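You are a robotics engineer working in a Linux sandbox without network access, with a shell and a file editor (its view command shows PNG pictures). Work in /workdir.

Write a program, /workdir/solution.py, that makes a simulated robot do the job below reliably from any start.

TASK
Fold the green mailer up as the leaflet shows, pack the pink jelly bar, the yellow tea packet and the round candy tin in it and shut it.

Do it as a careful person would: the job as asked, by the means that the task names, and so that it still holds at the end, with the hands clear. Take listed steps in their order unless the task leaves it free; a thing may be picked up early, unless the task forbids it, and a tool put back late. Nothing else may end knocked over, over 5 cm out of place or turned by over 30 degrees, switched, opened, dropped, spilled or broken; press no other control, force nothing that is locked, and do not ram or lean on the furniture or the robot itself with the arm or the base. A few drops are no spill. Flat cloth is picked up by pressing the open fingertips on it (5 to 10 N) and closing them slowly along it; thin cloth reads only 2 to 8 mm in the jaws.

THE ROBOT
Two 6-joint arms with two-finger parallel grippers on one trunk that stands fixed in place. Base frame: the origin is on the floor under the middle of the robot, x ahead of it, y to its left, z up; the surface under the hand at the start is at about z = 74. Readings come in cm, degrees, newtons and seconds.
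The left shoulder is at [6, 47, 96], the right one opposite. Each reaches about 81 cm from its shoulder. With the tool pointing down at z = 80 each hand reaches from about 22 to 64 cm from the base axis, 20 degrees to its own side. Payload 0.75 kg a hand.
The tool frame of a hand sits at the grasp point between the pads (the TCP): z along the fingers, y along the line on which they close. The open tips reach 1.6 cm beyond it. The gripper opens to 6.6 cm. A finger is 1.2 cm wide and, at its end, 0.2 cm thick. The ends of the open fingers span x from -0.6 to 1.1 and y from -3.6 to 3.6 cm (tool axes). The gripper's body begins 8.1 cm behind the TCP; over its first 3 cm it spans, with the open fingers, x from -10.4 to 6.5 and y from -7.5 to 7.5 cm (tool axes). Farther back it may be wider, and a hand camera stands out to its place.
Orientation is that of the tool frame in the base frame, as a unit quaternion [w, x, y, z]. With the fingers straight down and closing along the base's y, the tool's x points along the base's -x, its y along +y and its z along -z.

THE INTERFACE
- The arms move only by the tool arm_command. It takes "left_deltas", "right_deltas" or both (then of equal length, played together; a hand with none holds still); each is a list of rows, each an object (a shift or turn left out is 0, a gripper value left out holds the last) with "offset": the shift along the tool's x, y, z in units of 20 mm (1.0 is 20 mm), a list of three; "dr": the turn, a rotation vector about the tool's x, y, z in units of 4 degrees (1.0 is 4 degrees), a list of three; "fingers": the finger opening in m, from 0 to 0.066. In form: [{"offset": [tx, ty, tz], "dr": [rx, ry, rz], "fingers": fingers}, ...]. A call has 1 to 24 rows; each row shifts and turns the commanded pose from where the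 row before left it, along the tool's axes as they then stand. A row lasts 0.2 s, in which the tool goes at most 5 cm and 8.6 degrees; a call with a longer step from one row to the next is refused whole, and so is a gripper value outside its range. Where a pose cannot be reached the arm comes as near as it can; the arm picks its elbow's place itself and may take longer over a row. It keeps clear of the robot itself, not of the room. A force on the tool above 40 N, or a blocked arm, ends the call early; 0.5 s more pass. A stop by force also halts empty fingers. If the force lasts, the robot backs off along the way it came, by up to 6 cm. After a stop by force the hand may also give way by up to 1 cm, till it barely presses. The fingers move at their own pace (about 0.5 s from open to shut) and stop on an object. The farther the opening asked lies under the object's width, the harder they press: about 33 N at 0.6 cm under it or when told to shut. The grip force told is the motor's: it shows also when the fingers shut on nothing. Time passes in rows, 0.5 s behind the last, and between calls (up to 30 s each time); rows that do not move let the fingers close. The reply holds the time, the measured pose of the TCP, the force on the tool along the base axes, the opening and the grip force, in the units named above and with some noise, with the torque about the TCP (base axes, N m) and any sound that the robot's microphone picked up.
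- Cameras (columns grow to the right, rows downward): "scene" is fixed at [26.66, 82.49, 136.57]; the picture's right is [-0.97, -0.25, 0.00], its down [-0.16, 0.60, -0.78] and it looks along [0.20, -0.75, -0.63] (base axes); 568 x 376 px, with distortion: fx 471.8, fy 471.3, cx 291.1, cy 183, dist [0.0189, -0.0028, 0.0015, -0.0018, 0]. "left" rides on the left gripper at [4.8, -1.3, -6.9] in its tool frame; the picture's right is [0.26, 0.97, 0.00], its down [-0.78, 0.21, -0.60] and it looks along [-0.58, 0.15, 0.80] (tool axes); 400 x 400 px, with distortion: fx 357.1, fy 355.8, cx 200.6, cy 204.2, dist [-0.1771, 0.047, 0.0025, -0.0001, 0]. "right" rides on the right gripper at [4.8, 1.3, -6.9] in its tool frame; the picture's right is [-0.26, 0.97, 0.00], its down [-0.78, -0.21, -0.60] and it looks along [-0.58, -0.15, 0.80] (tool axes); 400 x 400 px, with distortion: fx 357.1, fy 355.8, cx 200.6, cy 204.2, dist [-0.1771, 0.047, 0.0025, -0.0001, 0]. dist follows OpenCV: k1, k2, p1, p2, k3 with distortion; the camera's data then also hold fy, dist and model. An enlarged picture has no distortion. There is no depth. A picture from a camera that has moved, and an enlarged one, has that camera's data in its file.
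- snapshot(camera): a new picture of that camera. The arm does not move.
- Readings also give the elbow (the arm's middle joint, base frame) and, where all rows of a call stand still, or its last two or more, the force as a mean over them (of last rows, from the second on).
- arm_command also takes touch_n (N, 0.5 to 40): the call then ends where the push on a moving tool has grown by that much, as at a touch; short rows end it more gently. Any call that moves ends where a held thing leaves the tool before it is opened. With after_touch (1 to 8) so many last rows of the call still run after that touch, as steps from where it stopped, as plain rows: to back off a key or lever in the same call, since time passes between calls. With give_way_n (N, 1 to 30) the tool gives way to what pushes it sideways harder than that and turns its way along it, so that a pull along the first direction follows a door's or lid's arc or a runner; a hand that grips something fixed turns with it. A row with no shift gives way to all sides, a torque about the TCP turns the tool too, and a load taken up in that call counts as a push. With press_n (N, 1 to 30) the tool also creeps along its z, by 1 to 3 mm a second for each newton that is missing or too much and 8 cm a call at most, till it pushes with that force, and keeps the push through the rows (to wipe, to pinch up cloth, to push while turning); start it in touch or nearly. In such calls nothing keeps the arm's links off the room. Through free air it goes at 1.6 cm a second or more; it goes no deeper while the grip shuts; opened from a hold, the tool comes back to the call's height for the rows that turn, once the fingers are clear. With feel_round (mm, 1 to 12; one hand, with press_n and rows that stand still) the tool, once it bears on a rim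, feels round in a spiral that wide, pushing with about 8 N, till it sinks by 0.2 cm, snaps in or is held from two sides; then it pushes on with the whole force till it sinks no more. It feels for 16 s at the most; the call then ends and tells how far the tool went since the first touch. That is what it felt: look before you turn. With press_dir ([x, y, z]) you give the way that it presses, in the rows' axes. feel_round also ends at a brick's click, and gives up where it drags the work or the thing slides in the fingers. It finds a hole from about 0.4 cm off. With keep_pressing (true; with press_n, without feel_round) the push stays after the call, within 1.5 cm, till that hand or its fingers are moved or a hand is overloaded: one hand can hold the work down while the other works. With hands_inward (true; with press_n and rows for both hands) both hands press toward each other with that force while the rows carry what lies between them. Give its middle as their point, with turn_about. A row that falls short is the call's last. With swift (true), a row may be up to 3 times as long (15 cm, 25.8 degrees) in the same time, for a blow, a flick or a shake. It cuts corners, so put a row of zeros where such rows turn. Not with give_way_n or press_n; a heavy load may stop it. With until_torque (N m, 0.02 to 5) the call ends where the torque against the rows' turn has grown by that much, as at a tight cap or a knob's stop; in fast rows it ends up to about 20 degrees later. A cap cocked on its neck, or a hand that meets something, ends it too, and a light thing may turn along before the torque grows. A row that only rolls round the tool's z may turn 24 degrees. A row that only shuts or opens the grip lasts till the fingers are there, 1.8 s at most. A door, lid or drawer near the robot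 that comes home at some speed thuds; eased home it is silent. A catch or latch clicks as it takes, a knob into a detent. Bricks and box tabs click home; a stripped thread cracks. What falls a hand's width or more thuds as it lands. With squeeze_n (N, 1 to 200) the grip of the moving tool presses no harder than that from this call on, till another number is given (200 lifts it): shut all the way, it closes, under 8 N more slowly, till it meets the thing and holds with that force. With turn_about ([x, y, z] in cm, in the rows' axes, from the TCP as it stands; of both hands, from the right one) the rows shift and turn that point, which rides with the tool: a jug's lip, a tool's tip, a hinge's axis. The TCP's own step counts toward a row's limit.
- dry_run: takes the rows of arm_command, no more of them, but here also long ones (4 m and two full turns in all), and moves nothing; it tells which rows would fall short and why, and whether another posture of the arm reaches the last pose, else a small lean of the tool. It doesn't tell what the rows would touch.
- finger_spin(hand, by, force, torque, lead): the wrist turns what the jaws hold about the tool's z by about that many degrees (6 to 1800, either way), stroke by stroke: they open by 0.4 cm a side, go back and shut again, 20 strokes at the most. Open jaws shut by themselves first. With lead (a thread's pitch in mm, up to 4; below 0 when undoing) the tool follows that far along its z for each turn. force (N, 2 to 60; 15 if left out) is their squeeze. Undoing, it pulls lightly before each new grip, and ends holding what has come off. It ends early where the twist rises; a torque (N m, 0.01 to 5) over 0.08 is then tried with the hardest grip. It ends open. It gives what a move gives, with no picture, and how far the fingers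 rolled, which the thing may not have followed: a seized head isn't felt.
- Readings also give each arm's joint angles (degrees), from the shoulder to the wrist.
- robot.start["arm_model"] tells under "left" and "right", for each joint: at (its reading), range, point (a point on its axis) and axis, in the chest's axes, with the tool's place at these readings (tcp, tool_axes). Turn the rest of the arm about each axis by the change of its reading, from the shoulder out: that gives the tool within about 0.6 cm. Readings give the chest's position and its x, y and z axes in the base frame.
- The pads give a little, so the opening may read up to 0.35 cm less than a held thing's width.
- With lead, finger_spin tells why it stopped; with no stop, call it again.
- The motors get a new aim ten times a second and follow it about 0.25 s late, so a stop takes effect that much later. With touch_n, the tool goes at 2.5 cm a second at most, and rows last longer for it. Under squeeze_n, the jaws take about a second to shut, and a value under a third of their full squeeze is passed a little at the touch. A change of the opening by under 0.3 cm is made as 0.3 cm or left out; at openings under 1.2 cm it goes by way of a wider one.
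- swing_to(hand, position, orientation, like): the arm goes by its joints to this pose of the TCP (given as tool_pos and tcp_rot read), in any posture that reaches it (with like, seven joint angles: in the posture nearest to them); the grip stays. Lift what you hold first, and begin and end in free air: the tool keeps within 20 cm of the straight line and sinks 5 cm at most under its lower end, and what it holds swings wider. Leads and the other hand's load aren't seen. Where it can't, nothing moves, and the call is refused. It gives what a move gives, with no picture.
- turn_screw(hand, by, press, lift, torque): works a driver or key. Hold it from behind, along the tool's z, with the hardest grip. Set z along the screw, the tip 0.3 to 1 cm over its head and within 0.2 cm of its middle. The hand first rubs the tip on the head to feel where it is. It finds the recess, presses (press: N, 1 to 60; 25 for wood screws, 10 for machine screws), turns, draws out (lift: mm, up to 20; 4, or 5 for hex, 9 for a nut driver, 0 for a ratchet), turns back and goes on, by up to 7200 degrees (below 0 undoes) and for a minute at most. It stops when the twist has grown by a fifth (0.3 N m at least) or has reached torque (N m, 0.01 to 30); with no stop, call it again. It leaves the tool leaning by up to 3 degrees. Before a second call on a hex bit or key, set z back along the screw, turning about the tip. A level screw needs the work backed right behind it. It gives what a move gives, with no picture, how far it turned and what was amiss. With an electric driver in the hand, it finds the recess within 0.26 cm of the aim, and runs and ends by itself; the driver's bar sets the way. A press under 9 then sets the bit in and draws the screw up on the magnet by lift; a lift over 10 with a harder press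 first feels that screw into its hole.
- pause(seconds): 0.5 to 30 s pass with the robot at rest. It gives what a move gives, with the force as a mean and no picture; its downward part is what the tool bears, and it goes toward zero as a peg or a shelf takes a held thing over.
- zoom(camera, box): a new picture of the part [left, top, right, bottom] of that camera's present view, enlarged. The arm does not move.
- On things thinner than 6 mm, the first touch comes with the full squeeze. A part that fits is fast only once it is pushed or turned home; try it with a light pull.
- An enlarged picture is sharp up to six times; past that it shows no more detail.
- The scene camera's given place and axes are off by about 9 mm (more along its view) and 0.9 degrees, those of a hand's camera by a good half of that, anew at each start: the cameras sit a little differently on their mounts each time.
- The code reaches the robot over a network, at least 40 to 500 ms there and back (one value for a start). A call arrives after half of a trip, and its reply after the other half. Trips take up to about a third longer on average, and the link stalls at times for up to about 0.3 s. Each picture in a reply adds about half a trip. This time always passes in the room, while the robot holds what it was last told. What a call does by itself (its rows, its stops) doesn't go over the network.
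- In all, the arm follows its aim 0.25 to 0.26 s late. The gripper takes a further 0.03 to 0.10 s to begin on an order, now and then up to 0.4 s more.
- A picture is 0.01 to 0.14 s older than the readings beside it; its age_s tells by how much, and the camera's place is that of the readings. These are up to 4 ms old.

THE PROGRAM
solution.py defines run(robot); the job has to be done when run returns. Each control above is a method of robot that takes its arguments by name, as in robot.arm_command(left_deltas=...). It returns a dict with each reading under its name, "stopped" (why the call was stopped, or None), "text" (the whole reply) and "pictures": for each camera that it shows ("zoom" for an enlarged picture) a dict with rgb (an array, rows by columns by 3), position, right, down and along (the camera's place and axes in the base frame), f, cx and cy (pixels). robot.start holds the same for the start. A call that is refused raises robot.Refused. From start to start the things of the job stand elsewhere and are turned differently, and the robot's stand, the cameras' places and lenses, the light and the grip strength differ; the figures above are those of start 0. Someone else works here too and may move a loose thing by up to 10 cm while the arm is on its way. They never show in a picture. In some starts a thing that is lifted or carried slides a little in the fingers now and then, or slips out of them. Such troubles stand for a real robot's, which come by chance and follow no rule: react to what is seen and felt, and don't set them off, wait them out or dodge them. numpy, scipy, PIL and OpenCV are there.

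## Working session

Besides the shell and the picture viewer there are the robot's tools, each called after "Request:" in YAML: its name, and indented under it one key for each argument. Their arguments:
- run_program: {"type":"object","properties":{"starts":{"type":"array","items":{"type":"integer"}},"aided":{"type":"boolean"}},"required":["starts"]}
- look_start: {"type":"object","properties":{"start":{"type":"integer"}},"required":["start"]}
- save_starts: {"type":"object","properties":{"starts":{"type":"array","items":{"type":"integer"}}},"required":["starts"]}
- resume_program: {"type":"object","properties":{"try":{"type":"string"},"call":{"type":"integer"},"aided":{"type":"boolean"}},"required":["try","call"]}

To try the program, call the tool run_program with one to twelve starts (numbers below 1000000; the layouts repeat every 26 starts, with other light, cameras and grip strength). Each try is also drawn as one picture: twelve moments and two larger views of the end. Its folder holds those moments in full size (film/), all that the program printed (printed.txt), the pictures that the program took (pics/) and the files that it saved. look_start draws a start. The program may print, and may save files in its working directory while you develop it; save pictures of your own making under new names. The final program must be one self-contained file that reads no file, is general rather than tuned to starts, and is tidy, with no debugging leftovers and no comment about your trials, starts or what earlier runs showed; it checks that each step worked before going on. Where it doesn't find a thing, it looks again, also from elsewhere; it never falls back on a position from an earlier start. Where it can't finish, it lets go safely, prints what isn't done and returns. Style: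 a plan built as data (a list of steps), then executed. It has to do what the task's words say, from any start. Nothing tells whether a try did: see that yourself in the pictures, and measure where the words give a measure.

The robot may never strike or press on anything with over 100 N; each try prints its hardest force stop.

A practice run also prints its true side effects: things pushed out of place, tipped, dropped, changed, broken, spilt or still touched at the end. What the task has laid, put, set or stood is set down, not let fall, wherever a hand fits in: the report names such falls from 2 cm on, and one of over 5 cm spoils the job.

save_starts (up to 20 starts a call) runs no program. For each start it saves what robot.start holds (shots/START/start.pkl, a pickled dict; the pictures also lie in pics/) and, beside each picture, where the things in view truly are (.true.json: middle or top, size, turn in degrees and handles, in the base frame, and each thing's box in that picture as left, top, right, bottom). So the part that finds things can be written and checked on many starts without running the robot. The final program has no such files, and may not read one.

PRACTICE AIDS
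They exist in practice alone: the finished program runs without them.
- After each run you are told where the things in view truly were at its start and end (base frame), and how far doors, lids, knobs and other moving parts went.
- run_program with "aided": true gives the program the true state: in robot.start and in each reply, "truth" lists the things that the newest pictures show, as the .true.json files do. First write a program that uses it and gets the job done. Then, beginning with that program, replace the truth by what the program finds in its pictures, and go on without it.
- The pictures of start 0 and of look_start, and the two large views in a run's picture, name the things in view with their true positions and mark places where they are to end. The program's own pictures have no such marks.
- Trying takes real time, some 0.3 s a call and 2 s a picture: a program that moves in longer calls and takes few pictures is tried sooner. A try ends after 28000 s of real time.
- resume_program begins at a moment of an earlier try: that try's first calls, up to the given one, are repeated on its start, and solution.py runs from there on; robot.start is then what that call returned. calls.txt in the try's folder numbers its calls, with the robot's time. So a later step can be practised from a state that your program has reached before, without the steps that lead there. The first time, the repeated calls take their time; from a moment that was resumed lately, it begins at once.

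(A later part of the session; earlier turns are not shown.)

```bash
cd /workdir; cat src/vision.py src/look.py; cat t_c8.py rep.py
```

```text
class View:
    """A picture without lens distortion, with the camera's stated pose and a map of the green card."""

    def __init__(self, picture):
        rgb = np.ascontiguousarray(picture["rgb"])
        self.K = np.array([[picture["f"], 0, picture["cx"]], [0, picture.get("fy", picture["f"]), picture["cy"]], [0, 0, 1]])
        if "dist" in picture:
            rgb = cv2.undistort(rgb, self.K, np.array(picture["dist"], float))
        self.rgb = rgb
        self.height, self.width = rgb.shape[:2]
        u, _, vt = np.linalg.svd(np.array([picture["right"], picture["down"], picture["along"]], float).T)
        self.stated = frame(u @ vt, picture["position"])
        self.pose = self.stated.copy()
        self.hidden = rgb.max(axis=2) == 0
        r, g, b = cv2.GaussianBlur(rgb.astype(np.float32), (0, 0), 0.7).transpose(2, 0, 1)
        excess = np.minimum(g - r, g - (r + b) / 2)
        self.green = (excess > 0.12 * g + 2.5) & (g - b > 0.04 * g)
        core = cv2.erode(self.green.astype(np.uint8), np.ones((3, 3))).astype(np.float32)
        level = cv2.GaussianBlur(excess * core, (0, 0), 3) / (cv2.GaussianBlur(core, (0, 0), 3) + 1e-4)
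        self.soft = np.where(level > 4, np.clip(excess / np.maximum(level, 4), 0, 1), 0).astype(np.float32)
        self.dark = cv2.morphologyEx(((g < 80) & ~self.green).astype(np.uint8), cv2.MORPH_OPEN, np.ones((13, 13))) > 0

    def evidence(self):
        """For each pixel: 1 for green card, -1 for anything else, 0 where the robot may hide it."""
        return np.where(self.hidden | self.dark, 0, 2 * self.soft - 1).astype(np.float32)

    def project(self, points, pose=None):
        local = apply(inverse(self.pose if pose is None else pose), points)
        return local[..., :2] / np.maximum(local[..., 2:], 0.5) * np.diag(self.K)[:2] + self.K[:2, 2]

    def rays(self, pixels):
        flat = (np.asarray(pixels, float) - self.K[:2, 2]) / np.diag(self.K)[:2]
        return np.concatenate([flat, np.ones_like(flat[..., :1])], axis=-1) @ self.pose[:3, :3].T

    def on_level(self, pixels, z):
        rays = self.rays(pixels)
        return self.pose[:3, 3] + rays * ((z - self.pose[2, 3]) / np.minimum(rays[..., 2:], -1e-3))

    def sample(self, image, pixels, outside=0):
        pixels = np.asarray(pixels, np.float32).reshape(len(pixels), -1, 2)
        return cv2.remap(image.astype(np.float32), pixels[..., 0], pixels[..., 1], cv2.INTER_LINEAR, borderValue=outside)

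    def hide(self, hulls, margin):
        """Mark what these convex bodies cover."""
        mask = np.zeros((self.height, self.width), np.uint8)
        for hull in hulls:
            outline = cv2.convexHull(np.clip(self.project(hull), -5000, 5000).astype(np.int32))
            cv2.fillConvexPoly(mask, outline, 1)
        self.hidden = self.hidden | (cv2.distanceTransform(1 - mask, cv2.DIST_L2, 3) <= margin)


def match_edges(view, frames, reach):
    """Pairs the mailer's visible edge points with green borders in the picture, up to reach pixels away.
    Gives their sample numbers, flat places, normals in the picture, found pixels, and the numbers looked for."""
    eye = view.pose[:3, 3]
    T = np.array([frames[name] for name in NAMES])[EDGE_PANEL]
    above = np.einsum("ni,ni->n", T[:, :3, 2], eye - T[:, :3, 3]) > CARD / 2
    flat = np.c_[EDGE_POINT, np.where(above, CARD, 0.0), np.ones(len(T))]
    points = np.einsum("nij,nj->ni", T, flat)[:, :3]
    outward = np.einsum("nij,nj->ni", T[:, :3, :2], EDGE_OUT)
    pixels = view.project(points)
    along = view.project(points + 0.1 * np.cross(T[:, :3, 2], outward)) - pixels
    normal = along[:, ::-1] * [1, -1] / (np.linalg.norm(along, axis=1, keepdims=True) + 1e-9)
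    normal *= np.sign(np.sum(normal * (view.project(points + 0.1 * outward) - pixels), axis=1))[:, None]
    keep = np.flatnonzero((pixels > 4).all(axis=1) & (pixels < [view.width - 5, view.height - 5]).all(axis=1))
    if len(keep):
        probes = pixels[keep, None] + normal[keep, None] * np.array([-2.5, -0.7, 0.9, 2.2])[:, None]
        depth, green = (v.reshape(-1, 4) for v in cast(frames, eye, view.rays(probes).reshape(-1, 3)))
        own = (points[keep] - eye) @ view.pose[:3, 2]
        clear = view.sample(view.hidden, probes).max(axis=1) == 0
        keep = keep[clear & green[:, :2].all(axis=1) & ~green[:, 2:].any(axis=1) & (np.abs(depth[:, 1] - own) < 0.5)]
    if not len(keep):
        return keep, flat[keep], normal[keep], pixels[keep], keep
    steps = np.arange(-reach - 3, reach + 3.01, 0.5)
    trail = pixels[keep, None] + normal[keep, None] * steps[:, None]
    profile = view.sample(view.soft, trail)
    blocked = view.sample(view.hidden | view.dark, trail, 1) > 0
    fall = (profile[:, :-8] + profile[:, 1:-7] - profile[:, 7:-1] - profile[:, 8:]) / 2
    fall[blocked[:, :-8] | blocked[:, 8:]] = 0
    best = np.argmax(fall * np.exp(-0.5 * (steps[4:-4] / reach) ** 2), axis=1)
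    rows = np.arange(len(keep))
    window = profile[rows[:, None], best[:, None] + np.arange(9)]
    drop = np.maximum(window[:, :-1] - window[:, 1:], 0) ** 2
    offset = steps[best] + (drop @ (np.arange(8) * 0.5 + 0.25)) / (drop.sum(axis=1) + 1e-9)
    good = fall[rows, best] > 0.45
    hit = keep[good]
    return hit, flat[hit], normal[hit], pixels[hit] + normal[hit] * offset[good, None], keep


def edge_errors(view, pose, frames, match):
    numbers, flat, normal, found = match[:4]
    T = np.array([frames[name] for name in NAMES])[EDGE_PANEL[numbers]]
    return np.sum((view.project(np.einsum("nij,nj->ni", T, flat)[:, :3], pose) - found) * normal, axis=1)


def refine(values, spread, errors, matcher, reaches):
    """Robust least squares round a prior (values, spread), matching anew for each reach.
    Gives the new values and their covariance."""
    prior, values = np.array(values, float), np.array(values, float)
    information = np.diag(1 / np.array(spread, float) ** 2) if np.ndim(spread) == 1 else np.linalg.inv(spread)
    nudge = 1e-3 * np.sqrt(np.diag(np.linalg.inv(information)))
    for reach in reaches:
        matches = matcher(values, reach)
        error = errors(values, matches)
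        slope = np.array([(errors(values + np.eye(len(values))[k] * nudge[k], matches) - error) / nudge[k]
                          for k in range(len(values))]).T
        step = np.zeros(len(values))
        for scale in np.geomspace(max(reach / 2, 1.0), max(reach / 6, 0.8), 5):
            weight = 1 / (1 + ((error + slope @ step) / scale) ** 2) ** 2 / (2 * scale) ** 2
            normal = slope.T @ (slope * weight[:, None]) + information
            step = -np.linalg.solve(normal, slope.T @ (weight * error) + information @ (values - prior))
        values = values + step
    return values, np.linalg.inv(normal)


def nudged(pose, change):
    """The pose shifted and turned (base axes) about its own origin."""
    return frame(rot(change[3:]) @ pose[:3, :3], pose[:3, 3] + change[:3])


def level_grid(centre, span, step):
    """Points of a square on the table, as rows (y) by columns (x)."""
    ticks = np.arange(-span, span + step / 2, step)
    x, y = np.meshgrid(centre[0] + ticks, centre[1] + ticks)
    return np.dstack([x, y, np.full_like(x, TABLE_Z + CARD)])


def find_blank(views, centre, span, headings, step=0.5):
    """The place of the flat blank that best covers the green in these views, and how much of it (cm2) is seen."""
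    grid = level_grid(centre, span + 28, step)
    evidence = np.clip(sum(view.sample(view.evidence(), view.project(grid)) for view in views), -1, 1)
    local = level_grid((0, 0), 28, step)[..., :2]
    best = []
    for heading in headings:
        shape = (panel_at(local @ rz(np.radians(heading))[:2, :2]) >= 0).astype(np.float32)
        _, score, _, corner = cv2.minMaxLoc(cv2.matchTemplate(evidence, shape, cv2.TM_CCORR))
        best.append((score * step ** 2, *(np.array(centre[:2]) - span + step * np.array(corner)), heading))
    return np.array(max(best)[1:]), max(best)[0]


@lru_cache(None)
def finger_outline(hand):
    """Points on the outline that the open fingers show to the hand's camera (tool frame)."""
    points = []
    for sign, upper, lower, taper, rim, flare in (
            (1, (0.76, 3.3, 1.67), (-0.26, 3.3, 1.72), -0.102, 0.11, (0.206, 0.411, -1)),
            (-1, (0.74, 3.3, 1.7), (-0.27, 3.3, 1.76), -0.214, 0.08, (0.197, 0.448, -1))):
        edges = [np.linspace(upper, lower, 7)[1:-1], lower + np.outer(np.linspace(0.3, 3.5, 8), (taper, 0, -1)),
                 np.add(upper, (0, rim, 0)) + np.outer(np.linspace(0.3, 2.2, 6), flare)]
        points.append(np.vstack(edges) * [1, sign if hand == "right" else -sign, 1])
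    return np.vstack(points)


def find_fingers(views):
    """The fingers stay dark in all views of a hand's camera. Gives each pixel's distance outside them."""
    bright = cv2.GaussianBlur(np.sort([view.rgb.max(axis=2) for view in views], axis=0)[-2], (0, 0), 0.8)
    plain = np.mean([view.green for view in views], axis=0) < 0.3
    dark = plain & (bright < cv2.threshold(bright[plain], 0, 1, cv2.THRESH_OTSU)[0])
    labels = cv2.connectedComponents(cv2.morphologyEx(dark.astype(np.uint8), cv2.MORPH_OPEN, np.ones((5, 5))))[1]
    mask = np.isin(labels, 1 + np.argsort(-np.bincount(labels.ravel())[1:])[:2]).astype(np.uint8)
    distance = cv2.distanceTransform(1 - mask, cv2.DIST_L2, 5) - cv2.distanceTransform(mask, cv2.DIST_L2, 5) + mask - 0.5
    return cv2.GaussianBlur(distance.astype(float), (0, 0), 1)


def finger_errors(view, fingers, change):
    pixels = view.project(finger_outline(view.hand), view.mount @ frame(rot(change[3:]), change[:3]))
    return map_coordinates(fingers, pixels.T[::-1], order=1, cval=1.0)


MOUNT_SPREAD = np.array([0.35, 0.35, 0.9, 0.006, 0.006, 0.006])


def find_mount(view, fingers):
    """How the camera truly sits on the hand, as far as the fingers' outline tells."""
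    def errors(x):
        return np.r_[finger_errors(view, fingers, x * MOUNT_SPREAD), x]

    fits = [least_squares(errors, [0, 0, along, 0, 0, 0], loss="soft_l1") for along in (-2, -1, 0, 1, 2)]
    return min(fits, key=lambda fit: fit.cost).x * MOUNT_SPREAD


def sight_on_blank(view, place):
    """The camera's pose in the flat blank's frame and its covariance, or None where the picture doesn't tell."""
    place, seen = find_blank([view], place, 8, place[2] + np.arange(-14, 15, 2))
    start, frames = inverse(standing(place)) @ view.pose, panel_frames({})
    sight = copy(view)

    def matcher(change, reach):
        sight.pose = nudged(start, change)
        return match_edges(sight, frames, reach)

    change, covariance = refine(np.zeros(6), [2, 2, 1.5, 0.06, 0.06, 0.03], lambda change, match: edge_errors(
        sight, nudged(start, change), frames, match), matcher, [20, 14, 10, 6, 4, 3, 3])
    match = matcher(change, 3)
    good = np.sum(np.abs(edge_errors(sight, sight.pose, frames, match)) < 1.2)
    return (sight.pose, covariance) if seen > 60 and good > max(40, 0.6 * len(match[4])) else None


def camera_pose(arm, view, errors):
    """Where a hand's camera truly was, given the errors of the six joints and of its mount."""
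    return arm.kin.pose(view.joints + errors[:6]) @ view.mount @ frame(rot(errors[9:]), errors[6:9])


def fit_arms(arms, sights, fingers, errors, place):
    """The errors of both arms that explain the fingers' outlines and the sights (view, pose, covariance) of
    one blank. Gives them, the blank's place and each sight's misfit."""
    spread = np.r_[np.tile(np.r_[np.radians([1, 0.6, 0.6, 3, 2, 3]), MOUNT_SPREAD], 2), 5, 5, 10]
    play = np.diag([0.04] * 3 + [0.0012] * 3) ** 2
    whiten = [np.linalg.inv(np.linalg.cholesky(covariance + play)) for _, _, covariance in sights]
    samples = {view.hand: view for view, _, _ in sights}

    def parts(x):
        return dict(zip(HANDS, (x * spread)[:24].reshape(2, 12))), place + (x * spread)[24:]

    def misfits(x):
        errors, place = parts(x)
        cameras = inverse(standing(place)) @ [camera_pose(arms[view.hand], view, errors[view.hand]) for view, _, _ in sights]
        return np.array([scale @ np.r_[camera[:3, 3] - pose[:3, 3], cv2.Rodrigues(camera[:3, :3] @ pose[:3, :3].T)[0][:, 0]]
                         for camera, (_, pose, _), scale in zip(cameras, sights, whiten)])

    def residuals(x):
        outlines = [finger_errors(view, fingers[hand], parts(x)[0][hand][6:]) / 2 for hand, view in samples.items()]
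        return np.concatenate([misfits(x).ravel(), *outlines, x])

    x = least_squares(residuals, np.r_[errors["left"], errors["right"], 0, 0, 0] / spread, loss="soft_l1", f_scale=2, max_nfev=15).x
    return *parts(x), np.sqrt(np.mean(misfits(x) ** 2, axis=1))


def aimed(hand, target, bearing, elevation, distance, spin=0):
    """The tool's pose from which its camera sees a point between the fingertips, looking along this bearing."""
    eye = np.array([4.8, -1.3 if hand == "left" else 1.3, -6.9])
    gaze = unit(TIP - eye)
    x, y, z = tool_axes(0) @ gaze
    R = (rz(np.radians(bearing)) @ ry(np.radians(elevation)) @ rx(np.radians(spin)) @ ry(np.arcsin(z))
         @ rz(-np.arctan2(y, x)) @ tool_axes(0))
    return frame(R, target - R @ (eye + distance * gaze))


class Lookout(Cell):
    """A cell that finds things with the hands' cameras."""

    DIVIDE = 8.0

    def __init__(self, robot):
        super().__init__(robot)
        self.errors = {hand: np.zeros(12) for hand in HANDS}
        self.fingers = {}

    def shot(self, hand):
        """A picture by the hand's camera, placed as well as the arm is known."""
        view = View(self.robot.snapshot(camera=hand)["pictures"][hand])
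        view.hand, view.joints, view.mount = hand, self.arms[hand].q, inverse(self.arms[hand].pose) @ view.stated
        return self.placed(view)

    def placed(self, view):
        view.pose = camera_pose(self.arms[view.hand], view, self.errors[view.hand])
        if view.hand in self.fingers:
            view.hidden = view.hidden | (self.fingers[view.hand] < 4)
        return view

    def tour(self, hand, count):
        """Poses on the hand's own side that see the flat blank, with joints as different as can be."""
        arm = self.arms[hand]
        poses = np.array([aimed(hand, apply(self.box, (*target, 0)), *way) for target, *way in product(
            ((-2, 4 * side_of(hand)), (10, 0)), range(0, 360, 20), (45, 60, 80), (28, 40), (-100, -50, 0, 50, 100))])
        q, spare = arm.kin.solve_all(poses)
        x, y, z = (poses[:, :3, :3] @ hand_shape(hand, OPEN)[1].T + poses[:, :3, 3:]).transpose(1, 0, 2)
        rooms = [spare - 2, (z - 85).min(axis=1), (self.leaflet_x - 4 + 0.3 * (z - TABLE_Z) - x).min(axis=1),
                 (side_of(hand) * (y - self.DIVIDE) - 4).min(axis=1), x.min(axis=1) - 8, np.degrees(q[:, 4]) - 20,
                 (np.radians([65, 120, 115, 150]) - np.abs(q[:, [1, 3, 4, 5]])).min(axis=1)]
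        fit = np.flatnonzero(np.min(rooms, axis=0) > 0)
        spread = q[fit] * [2, 2, 2, 1, 1.5, 0.7]
        chosen = [np.argmin(np.linalg.norm(spread - spread.mean(axis=0), axis=1))]
        while len(chosen) < count:
            chosen.append(np.argmax(np.linalg.norm(spread[:, None] - spread[chosen], axis=2).min(axis=1)))
        return poses[sorted(fit[chosen], key=lambda k: q[k, 5] + q[k, 3])]

    def calibrate(self):
        """Look at the flat blank from many poses to learn how each arm and its camera truly stand."""
        views = []
        for poses in zip(*(self.tour(hand, 11) for hand in HANDS)):
            for hand, pose in zip(HANDS, poses):
                with suppress(Trouble):
                    self.reach(hand, pose, OPEN)
                    views.append(self.shot(hand))
        self.learn(views)
        return views

    def learn(self, views):
        for hand in HANDS:
            own = [view for view in views if view.hand == hand]
            if len(own) < 6:
                raise Trouble(f"the {hand} camera has too few views")
            self.fingers[hand] = find_fingers(own)
            self.errors[hand][6:] = find_mount(own[0], self.fingers[hand])
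        sights = [(view, *sight) for view in views if (sight := sight_on_blank(self.placed(view), self.place()))]
        if len(sights) < 0.6 * len(views):
            raise Trouble("the flat mailer is not seen well")
        errors, place, misfit = fit_arms(self.arms, sights, self.fingers, self.errors, self.place())
        if np.percentile(misfit, 85) > 4:
            raise Trouble("the pictures of the flat mailer disagree")
        self.errors, self.box = errors, standing(place)
        for hand in HANDS:
            self.arms[hand].offset = errors[hand][:6]
        for view in views:
            self.placed(view)
from rep import *
import time
out={}; ims=[]
for run in RUNS:
    t=time.time(); c=Lookout(Fake(run)); S=shots(run); B=fine_box(c.robot.start['truth']+S[0][2]['truth'])
    place,seen=find_blank([View(c.robot.start['pictures'][n]) for n in ('scene','left','right')],(38,5),28,range(-180,180,4)); c.box=standing(place)
    V=[replay(c,e) for e in S if e[1]!='scene']; c.learn(V[:22]); V=[c.placed(v) for v in V]
    print(run,(inverse(B)@c.box)[:2,3],[np.degrees(c.errors[h][:6]).round(1) for h in HANDS],round(time.time()-t,1))
    out[run]=(c.errors,c.fingers,c.box)
    x,y=np.meshgrid(np.arange(8,80,.25),np.arange(50,-45,-.25)); G=np.dstack([x,y,x*0+74]); st=[]
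    for v in V:
        px=v.project(G); im=v.sample(v.rgb,px); bad=(v.sample(v.hidden,px,1)>0)|(((G-v.pose[:3,3])@v.pose[:3,2])<5); im[bad]=np.nan; st.append(im)
    import warnings; warnings.simplefilter('ignore')
    m=np.nan_to_num(np.nanmedian(st,axis=0)).astype(np.uint8).copy()
    for k in range(10,80,10): cv2.putText(m,str(k),((k-8)*4-8,12),0,.4,(255,255,0),1)
    cv2.putText(m,run[9:],(5,370),0,.6,(255,0,0),2); ims.append(m)
sheet(ims,4); pickle.dump(out,open('cal.pkl','wb'))
from devlib import *
def shots(run):
    out=[]
    with open(glob.glob(f'/workdir/runs/{run}/shots.pkl')[0],'rb') as f:
        while True:
            try: out.append(pickle.load(f))
            except EOFError: return out
class Fake:
    Refused=Exception
    def __init__(s,run): s.start=pickle.load(open(glob.glob(f'/workdir/runs/{run}/start.pkl')[0],'rb'))
    def snapshot(s,camera): return s.r
def replay(c,e):
    n,cam,r=e; c.robot.r=r; c.arms.take(r); return c.shot(cam)
RUNS=['058_start6']+[f'059_start{s}' for s in (0,1,3,7,14,17,25)]
```

```bash
cd /workdir; for n in 10 15 16 17 20 21 26 27 30; do echo "#### x_$n"; cat src/x_$n.py; done; cat mk.sh lg.sh g.sh l.sh loc.py
```

```text
#### x_10
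def front_key(angle, out=0.0, push=0, down=0, y=-6.3, drift=0.3):
    radial = np.array([-cos(angle), 0, sin(angle)])
    k = set_on(key((-5.15 + drift * min(angle / 30, 1), y, 0), 90, (-3, -28), OPEN, 1), 0)
    return moved(k, (5.9 + out) * radial, -radial * push - UP * down)


def crease_front():
    def at(radius, angle, back, opening):
        return key(on_wall(-1, radius, angle, -5), 90, (back, -36), opening, 1)

    return [to('right', at(7, 12, -3, OPEN)),
            along('right', [at(5.4, 14, -3, OPEN), at(4.6, 32, -8, OPEN), at(4.2, 55, -10, OPEN), at(4.2, 90, -8, 5)], step=1.2),
            *[along('right', [at(4.4, a, -6, 3.5) for a in angles_], step=1.2) for angles_ in ((104, 119, 134, 149), (157, 164), (168, 173))],
            along('right', [at(4.7, 130, -6, 3.5), at(5.2, 95, -6, 3.5), at(8, 80, -6, 3.5)], step=2)]


def run(robot):
    c = Lab(robot, 6)
    c.leaflet_x = 59
    at = front_key
    H = key((3, -4.5, 0), 0, (12, 32))
    M = holding('left', H, 17, [along('right', [at(a, 0.8) for a in (0, 30, 65)])] + crease_front())
    for _ in range(4):
        if np.abs((c.place() - (33.0, 20, 17)) / (0.7, 1.5, 4)).max() < 1: break
        c.slide((33.0, 20, 17)); c.look()
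    say(c.place(), {k: round(float(v[0]), 1) for k, v in c.room(M, c.place()[None], True).items() if v[0] < 3})
    c.travel('right', moved(at(0, 0.8), 1.3 * UP))
    c.play(M[:2]); c.look()
    for F, D, top in ((5, 3, 15), (7, 3, 15), (7, 1, 15), (7, 5, 15), (7, 3, 65)):
        if LOCAL and top < 20: continue
        c.look()
        say('trial', F, D)
        c.play([to('right', moved(at(0, 0.8), 1.3 * UP)),
                along('right', [at(0, 0.8, 0, D), at(0, 0, 2, D), at(0, 0, F, D), at(0, 0, F, D)], step=0.5),
                along('right', [at(a, 0, F) for a in range(0, 16, 5)])])
        if top > 15:
            c.play([along('right', [at(a, 0, F) for a in range(20, 36, 5)]), along('right', [at(a, 0, F) for a in range(40, top + 1, 5)])])
        c.play([along('right', [at(top, 1.2), at(max(top - 25, 15), 2)])])
        if c.folds['front'] > 18: break
    else: return
    c.play(M[-1:])
    c.look()
    c.play(holding('left', key((3.7, 3, 0), 0, (15, 32)), 15, crease_front()))
    c.zoom()
#### x_15
def run(robot):
    c = Lab(robot, 6, ('039_start6', 39)); c.look()
    def at(radius, angle, force=0):
        return key(on_wall(-1, radius, angle, 4.5, 0.15), 0, (-5, 32), 0, 0, force * np.array([sin(angle), 0, cos(angle)]))
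    c.follow('left', [moved(c.keys['left']), moved(c.keys['left'], 5 * UP), moved(at(5.1, 140), 1.5 * UP), at(5.1, 140)], step=1.5)
    for a, f in ((148, 8), (155, 11), (162, 14), (168, 17), (174, 19), (178, 21)):
        c.follow('left', [at(5.1, a, f)] * 2, step=1.0)
    c.follow('left', [at(5.1, 150), moved(at(5.1, 140), (-3, 1, 5))], step=2)
    def at(radius, angle):
        return key(on_wall(-1, radius, angle, -5), 90, (-6, -36), 3.5, 1)
    c.follow('right', [at(5.0, 130), at(5.4, 105), at(8, 90)], step=2)
    c.zoom()
#### x_16
def run(robot):
    c = Lab(robot, 6, ('040_start6', 48)); c.look()
    G = front_grip('right')
    c.park('right'); H = front_grip('left', 3, 20, 92)
    c.play(pinch('left', H)); c.drag('left', (32.2, 17, 15)); c.play(let_go('left', H)); c.park('left'); c.look()
    c.play(pinch('right', G)); c.look()
    c.play(under_lid(G) + let_go('right', G) + holding('right', HOLD_BACK, 15, raise_back())); c.look()
    if c.folds['back'] < 30: return
    c.play(pinch('right', G)); c.drag('right', (35, 18, -10)); c.play(let_go('right', G)); c.look()
    c.play(holding('right', HOLD_STRIP, 16, crease_back(c.folds['back']))); c.look()
    if c.folds['back'] < 60: return
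    G = front_grip('right', 5.5, 46, 83)
    c.park('left')
    c.play(pinch('right', G)); c.drag('right', (40, 18, 5)); c.look()
    c.play(fold_back_ear('left') + fold_front_ear('left') + let_go('right', G)); c.park('right'); c.look()
    if min(c.folds['left back ear'], c.folds['left front ear']) < 60: return
    H = front_grip('left', 0, 0, 90)
    c.play(pinch('left', H)); c.drag('left', (42, 13, 0)); c.play(rock('left', H, 1)); c.drag('left', (41, 9, -10))
    c.play(let_go('left', H)); c.park('left'); c.look(); c.zoom()
    if c.folds['left outer'] < 15: return
    B = back_grip('right', c.folds['back'] + 3)
    c.play([to('right', drawn_back(B, 8, 4.5)), along('right', [moved(B, opening=4.5), moved(B, opening=2), B, B, B], rest=True)])
    B = back_grip('right', 85)
    c.play([along('right', [B])]); c.look()
    c.play(roll_strip('left')); c.park('left')
    c.play([along('right', [moved(B, opening=4.5), drawn_back(B, 8, 4.5)])]); c.park('right')
    if not LOCAL: c.zoom(); r = c.robot.pause(seconds=1); c.log('left')
#### x_17
def run(robot):
    c = Lab(robot, 6, ('042_start6', 82)); c.look()
    G = front_grip('right', 5.5, 46, 83)
    c.park('left')
    c.play(pinch('right', G)); c.drag('right', (40, 18, 5)); c.look()
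    c.play(fold_back_ear('left') + fold_front_ear('left') + let_go('right', G)); c.park('right'); c.look()
    H = front_grip('left', 0, 0, 90)
    c.play(pinch('left', H)); c.drag('left', (42, 13, 0)); c.play(rock('left', H, 1)); c.drag('left', (41, 9, -10))
    c.play(let_go('left', H)); c.park('left'); c.look(); c.zoom()
    B = back_grip('right', c.folds['back'] + 3)
    c.play([to('right', drawn_back(B, 8, 4.5)), along('right', [moved(B, opening=4.5), moved(B, opening=2), B, B, B], rest=True)])
    B = back_grip('right', 85)
    c.play([along('right', [B])]); c.look()
    c.play(roll_strip('left')); c.park('left')
    c.play([along('right', [moved(B, opening=4.5), drawn_back(B, 8, 4.5)])]); c.park('right')
    if not LOCAL: c.zoom(); r = c.robot.pause(seconds=1); c.log('left')
#### x_20
def run(robot):
    c = Lab(robot, 6, ('046_start6', 132)); c.look()
    G = front_grip('left', 1.5, 35, 89)
    c.play(pinch('left', G)); c.look(); G = c.regrip('left')
    M = open_lid('right'); c.bring('left', M); c.play(M); c.park('right'); c.look()
    M = fold_ear('right', 1, 89, c.folds.get('right back ear', 0)) + fold_ear('right', -1, 89, c.folds.get('right front ear', 0)); c.bring('left', M); c.play(M); c.park('right'); c.look()
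    if not LOCAL: c.zoom()
    if min(c.folds['right back ear'], c.folds['right front ear']) < 80: return
    G = c.regrip('left')
    M = rock('left', G, -1, 62); c.bring('left', M); G = c.regrip('left'); c.play(rock('left', G, -1, 62)); c.look(); c.zoom()
    if c.folds['right outer'] < 17: return
    G = c.regrip('left')
    M = raise_strip('right'); c.bring('left', M); c.play(M)
    M = roll_strip('right'); c.bring('left', M + seat_tab('right') + leave_strip('right'), True); c.play(M)
    for opening in (0.8, 0.7, 0.85):
        c.play(seat_tab('right', opening))
        if 'click' in c.arms.text: break
        c.play([along('right', [astride('right', 7.2, 2, 2, 8.6), astride('right', 7.2, 3.4, 3.4, 8.6)])])
    c.play(leave_strip('right')); c.park('right'); c.look()
    c.play(let_go('left', c.keys['left'])); c.park('left')
    if not LOCAL: c.zoom(); r = c.robot.pause(seconds=1); c.log('left')
#### x_21
def run(robot):
    c = Lab(robot, 6, ('048_start6', 163)); c.look()
    for h in HANDS: c.arms[h].unsure = False
    hand = 'right'
    c.play(roll_strip(hand))
    for opening in (0.8, 0.7, 0.85, 0.8):
        c.play(close_strip(hand))
        if c.arms[hand].width < 1.2: c.play(seat_tab(hand, opening))
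        if 'click' in c.arms.text: break
        w = c.arms[hand].width + 0.3
        c.play([along(hand, [astride(hand, 8.45 - w, 2.6, 2.6), astride(hand, 8.45 - w, 1.4, 1.6)])])
    c.play(leave_strip('right')); c.park('right'); c.look()
    c.play(let_go('left', c.keys['left'])); c.park('left')
    if not LOCAL: c.zoom(); r = c.robot.pause(seconds=1); c.log('left')
#### x_26
def run(robot):
    c = Lab(robot, 6, ('052_start6', 185)); c.look()
    c.folds.update({'lid': -14, 'flap': 0})
    c.pack('pink jelly bar', 2.8, 0.3)
    c.pack('yellow tea packet', -2.3, 0.3)
    c.pack('round candy tin', 0, 2.1); c.park('right'); c.look(); c.zoom()
    c.play(pinch('left', front_grip('left', 1.5, 35, 89))); c.look(); c.regrip('left')
    c.bring('left', take_side('left') + fold_flap('right', -14)); c.play(let_go('left', c.keys['left'])); c.look()
    c.play(take_side('left')); c.look(); c.regrip('left')
    M = fold_flap('right', c.folds['lid']); c.bring('left', M); c.play(M); c.look()
    for hand in ('right', 'left'):
        M = bend_wing(hand, c.folds['lid'], c.folds.get(hand + ' wing', 0)); c.bring(other(hand), M + fold_wing(hand, c.folds['lid'])); c.play(M); c.look()
        c.play(fold_wing(hand, c.folds['lid'], c.folds[hand + ' wing'])); c.park(hand); c.look(); c.zoom()
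        if hand == 'right':
            c.bring('left', take_side('right'))
            c.play(leave_side('left', c.keys['left'])); c.park('left'); c.look()
            c.play(take_side('right')); c.look(); c.regrip('right')
    lid = c.folds['lid']
    M = squeeze_flap('left', lid); c.bring('right', M + swing_lid('left', lid) + press_lid('left')); c.play(M); c.look()
    c.play(leave_side('right', c.keys['right'])); c.park('right'); c.zoom()
    c.keys['left'] = over_lid('left', lid, lid, 0, off=0); c.regrip('left'); c.play(swing_lid('left', lid)); c.look(); c.zoom()
    c.play(press_lid('left'))
    c.park('left'); c.zoom()
    if not LOCAL: c.zoom(); r = c.robot.pause(seconds=5); c.log('left')
#### x_27
def run(robot):
    c = Lab(robot, 6, ('055_start6', 269)); c.look()
    if LOCAL: c.play(take_side('right')); c.look(); c.regrip('right')
    c.folds.update({'lid': -14, 'flap': 57, 'left wing': 93, 'right wing': 93})
    lid = c.folds['lid']
    M = tip_lid('left', lid, 57); S = shut_lid('left'); P = press_lid('left')
    c.bring('right', M + S + P + leave_side('right', c.keys['right']))
    c.play(M); c.look(); c.play(leave_side('right', c.keys['right'])); c.park('right'); c.look()
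    for a in (34, 42, 50, 58, 66):
        c.play([along('left', [lid_grip('left', a, 124)], step=0.8)])
    c.zoom(); c.look()
    c.play(P[:1]); c.zoom(); c.play(P[1:])
    c.park('left'); c.zoom()
    r = c.robot.pause(seconds=5); c.log('left')
#### x_30
def run(robot):
    import time, traceback
    np.set_printoptions(precision=2, suppress=True, linewidth=200)
    t0 = time.time()
    c = Lookout(Spy(robot)); A = c.arms
    if not LOCAL: pickle.dump(robot.start, open('start.pkl', 'wb'))
    try:
        if LOCAL: c.box = fine_box(robot.start['truth'])
        else:
            place, seen = find_blank([View(robot.start['pictures'][n]) for n in ('scene', 'left', 'right')], (38, 5), 28, range(-180, 180, 4))
            c.box = standing(place)
        c.leaflet_x = max(59, apply(c.box, np.vstack(list(CARD_POINTS.values())))[:, 0].max())
        for h in HANDS: A.swing(h, frame(A[h].pose[:3, :3], A[h].pose[:3, 3] + [0, 0, 1.0]))
        if LOCAL:
            for poses in zip(*(c.tour(hand, 12) for hand in HANDS)):
                for hand, pose in zip(HANDS, poses):
                    try: c.reach(hand, pose, OPEN)
                    except Trouble as e: say(hand, e)
        else:
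            views, sights, misfit = c.calibrate(12)
            say('views', [len(v) for v in views.values()], 'sights', len(sights), misfit.round(1), c.robot.last['time'], time.time() - t0)
            B = fine_box(c.robot.last['truth']); say('place', c.place(), 'miss', (inverse(B) @ c.box)[:2, 3], np.degrees(rotvec((inverse(B) @ c.box)[:3, :3])[2]))
            for h in HANDS: say(h, np.degrees(A[h].offset), c.mount[h][:3], np.degrees(c.mount[h][3:]))
        for h, target, b, e, d in (('left', (25, 27), -20, 85, 40), ('right', (24, -3), 70, 72, 38), ('right', (43, -21), 30, 80, 42),
                                   ('left', (38, 14), -70, 48, 42), ('right', (38, 14), 80, 48, 42)):
            try:
                c.reach(h, aimed(h, np.array([*target, 74.0]), b, e, d), OPEN)
                if not LOCAL: c.shot(h)
            except Trouble as e: say(h, target, e)
        if not LOCAL: c.robot.snapshot(camera='scene')
        real = c.box
        for h, place, k in (('left', (33, 20, 17), key((3, -4.5, 0), 0, (12, 32))), ('left', (33, 17, 10), lid_key(2)), ('left', (40, 8, -10), strip_key('left', 14, 0, 40, -102)),
                            ('right', (33, 20, 17), key((-11, -6.3, 0), 90, (-3, -28), OPEN, 1)), ('right', (32, 17, 15), HOLD_BACK), ('right', (43, 12, 0), front_grip('right'))):
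            if h == 'right' and place[0] == 33: c.park('left')
            c.box = standing(place)
            P = apply(c.box @ key_pose(k), np.vstack(hand_hulls(h, k[OPENING])[:2])); low = P[P[:, 2].argmin()]
            level = CARD * (panel_at(apply(inverse(real), low)[:2]) >= 0)
            k = set_on(k, level); out = []
            try:
                c.travel(h, moved(k, 2 * UP))
                for dz, f in ((0.7, 0), (0, 0), (0, 5), (0, 12)):
                    c.follow(h, [moved(k, dz * UP, -f * UP)] * 2, step=0.7, rest=(f == 0))
                    P = apply(A[h].true, np.vstack(hand_hulls(h, A[h].width)[:2])); out.append(P[:, 2].min() - 74 - level)
                c.follow(h, [k, moved(k, 2.5 * UP)], step=1)
            except Trouble as e: say(h, e)
            say('touch', h, low, level, np.array(out), np.degrees(A[h].q).round())
    except Exception:
        say(traceback.format_exc())
    say('end', c.robot.last['time'], time.time() - t0)
#!/bin/bash
cd /workdir/src; cat arm.py model.py motion.py cell.py vision.py look.py dev.py $1 > ../solution.py
#!/bin/bash
cat /workdir/runs/$1*/log.txt | sed 's/  */ /g; s/\[ /[/g; s/ play / /; s/ t0 / /; s/w0.00.2. //; s/w6.[56]..0 //; s/, 74.[12]\]/]/; s/\.0 / /; s/ *$//' | cut -c1-${2:-200}
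#!/bin/bash
# drop the locked tray's angles and contacts from a log
sed -E 's/ [lr](iw|wt|ow|be|fe)=[0-9]+//g; s/ (bw|fw)=(88|89|90)//g; s/[lr](back|front) ear\|[lr](inner|outer|top)(:[0-9]+)? ?//g; s/ play / /; s/pink jelly bar/jelly/g; s/yellow tea packet/tea/g; s/round candy tin/tin/g; s/[LR].f.\|front:[0-3] ?//g; s/(floor|jelly|tin)\|(jelly|tea|tin) ?//g'
#!/bin/bash
python $1 2>&1 | sed 's/  */ /g; s/\[ /[/g; s/R.f.|floor:[0-9]*//g; s/, 74.1.\]/]/; s/ t0 / /; s/w0.00.2. //; s/w6.6..0 //; s/\[0 0 0\] //' | cut -c1-${2:-230}
from localsim import *
import sys, traceback
def go(S, prog, base=None, **draw):
    t=time.time(); g=load(prog) if base is None else load(prog, base)
    try: g['run'](S)
    except Exception: print(traceback.format_exc()[-500:]); S.snap('crash')
    print('real',round(time.time()-t),'sim',round(S.d.time))
    return g
```

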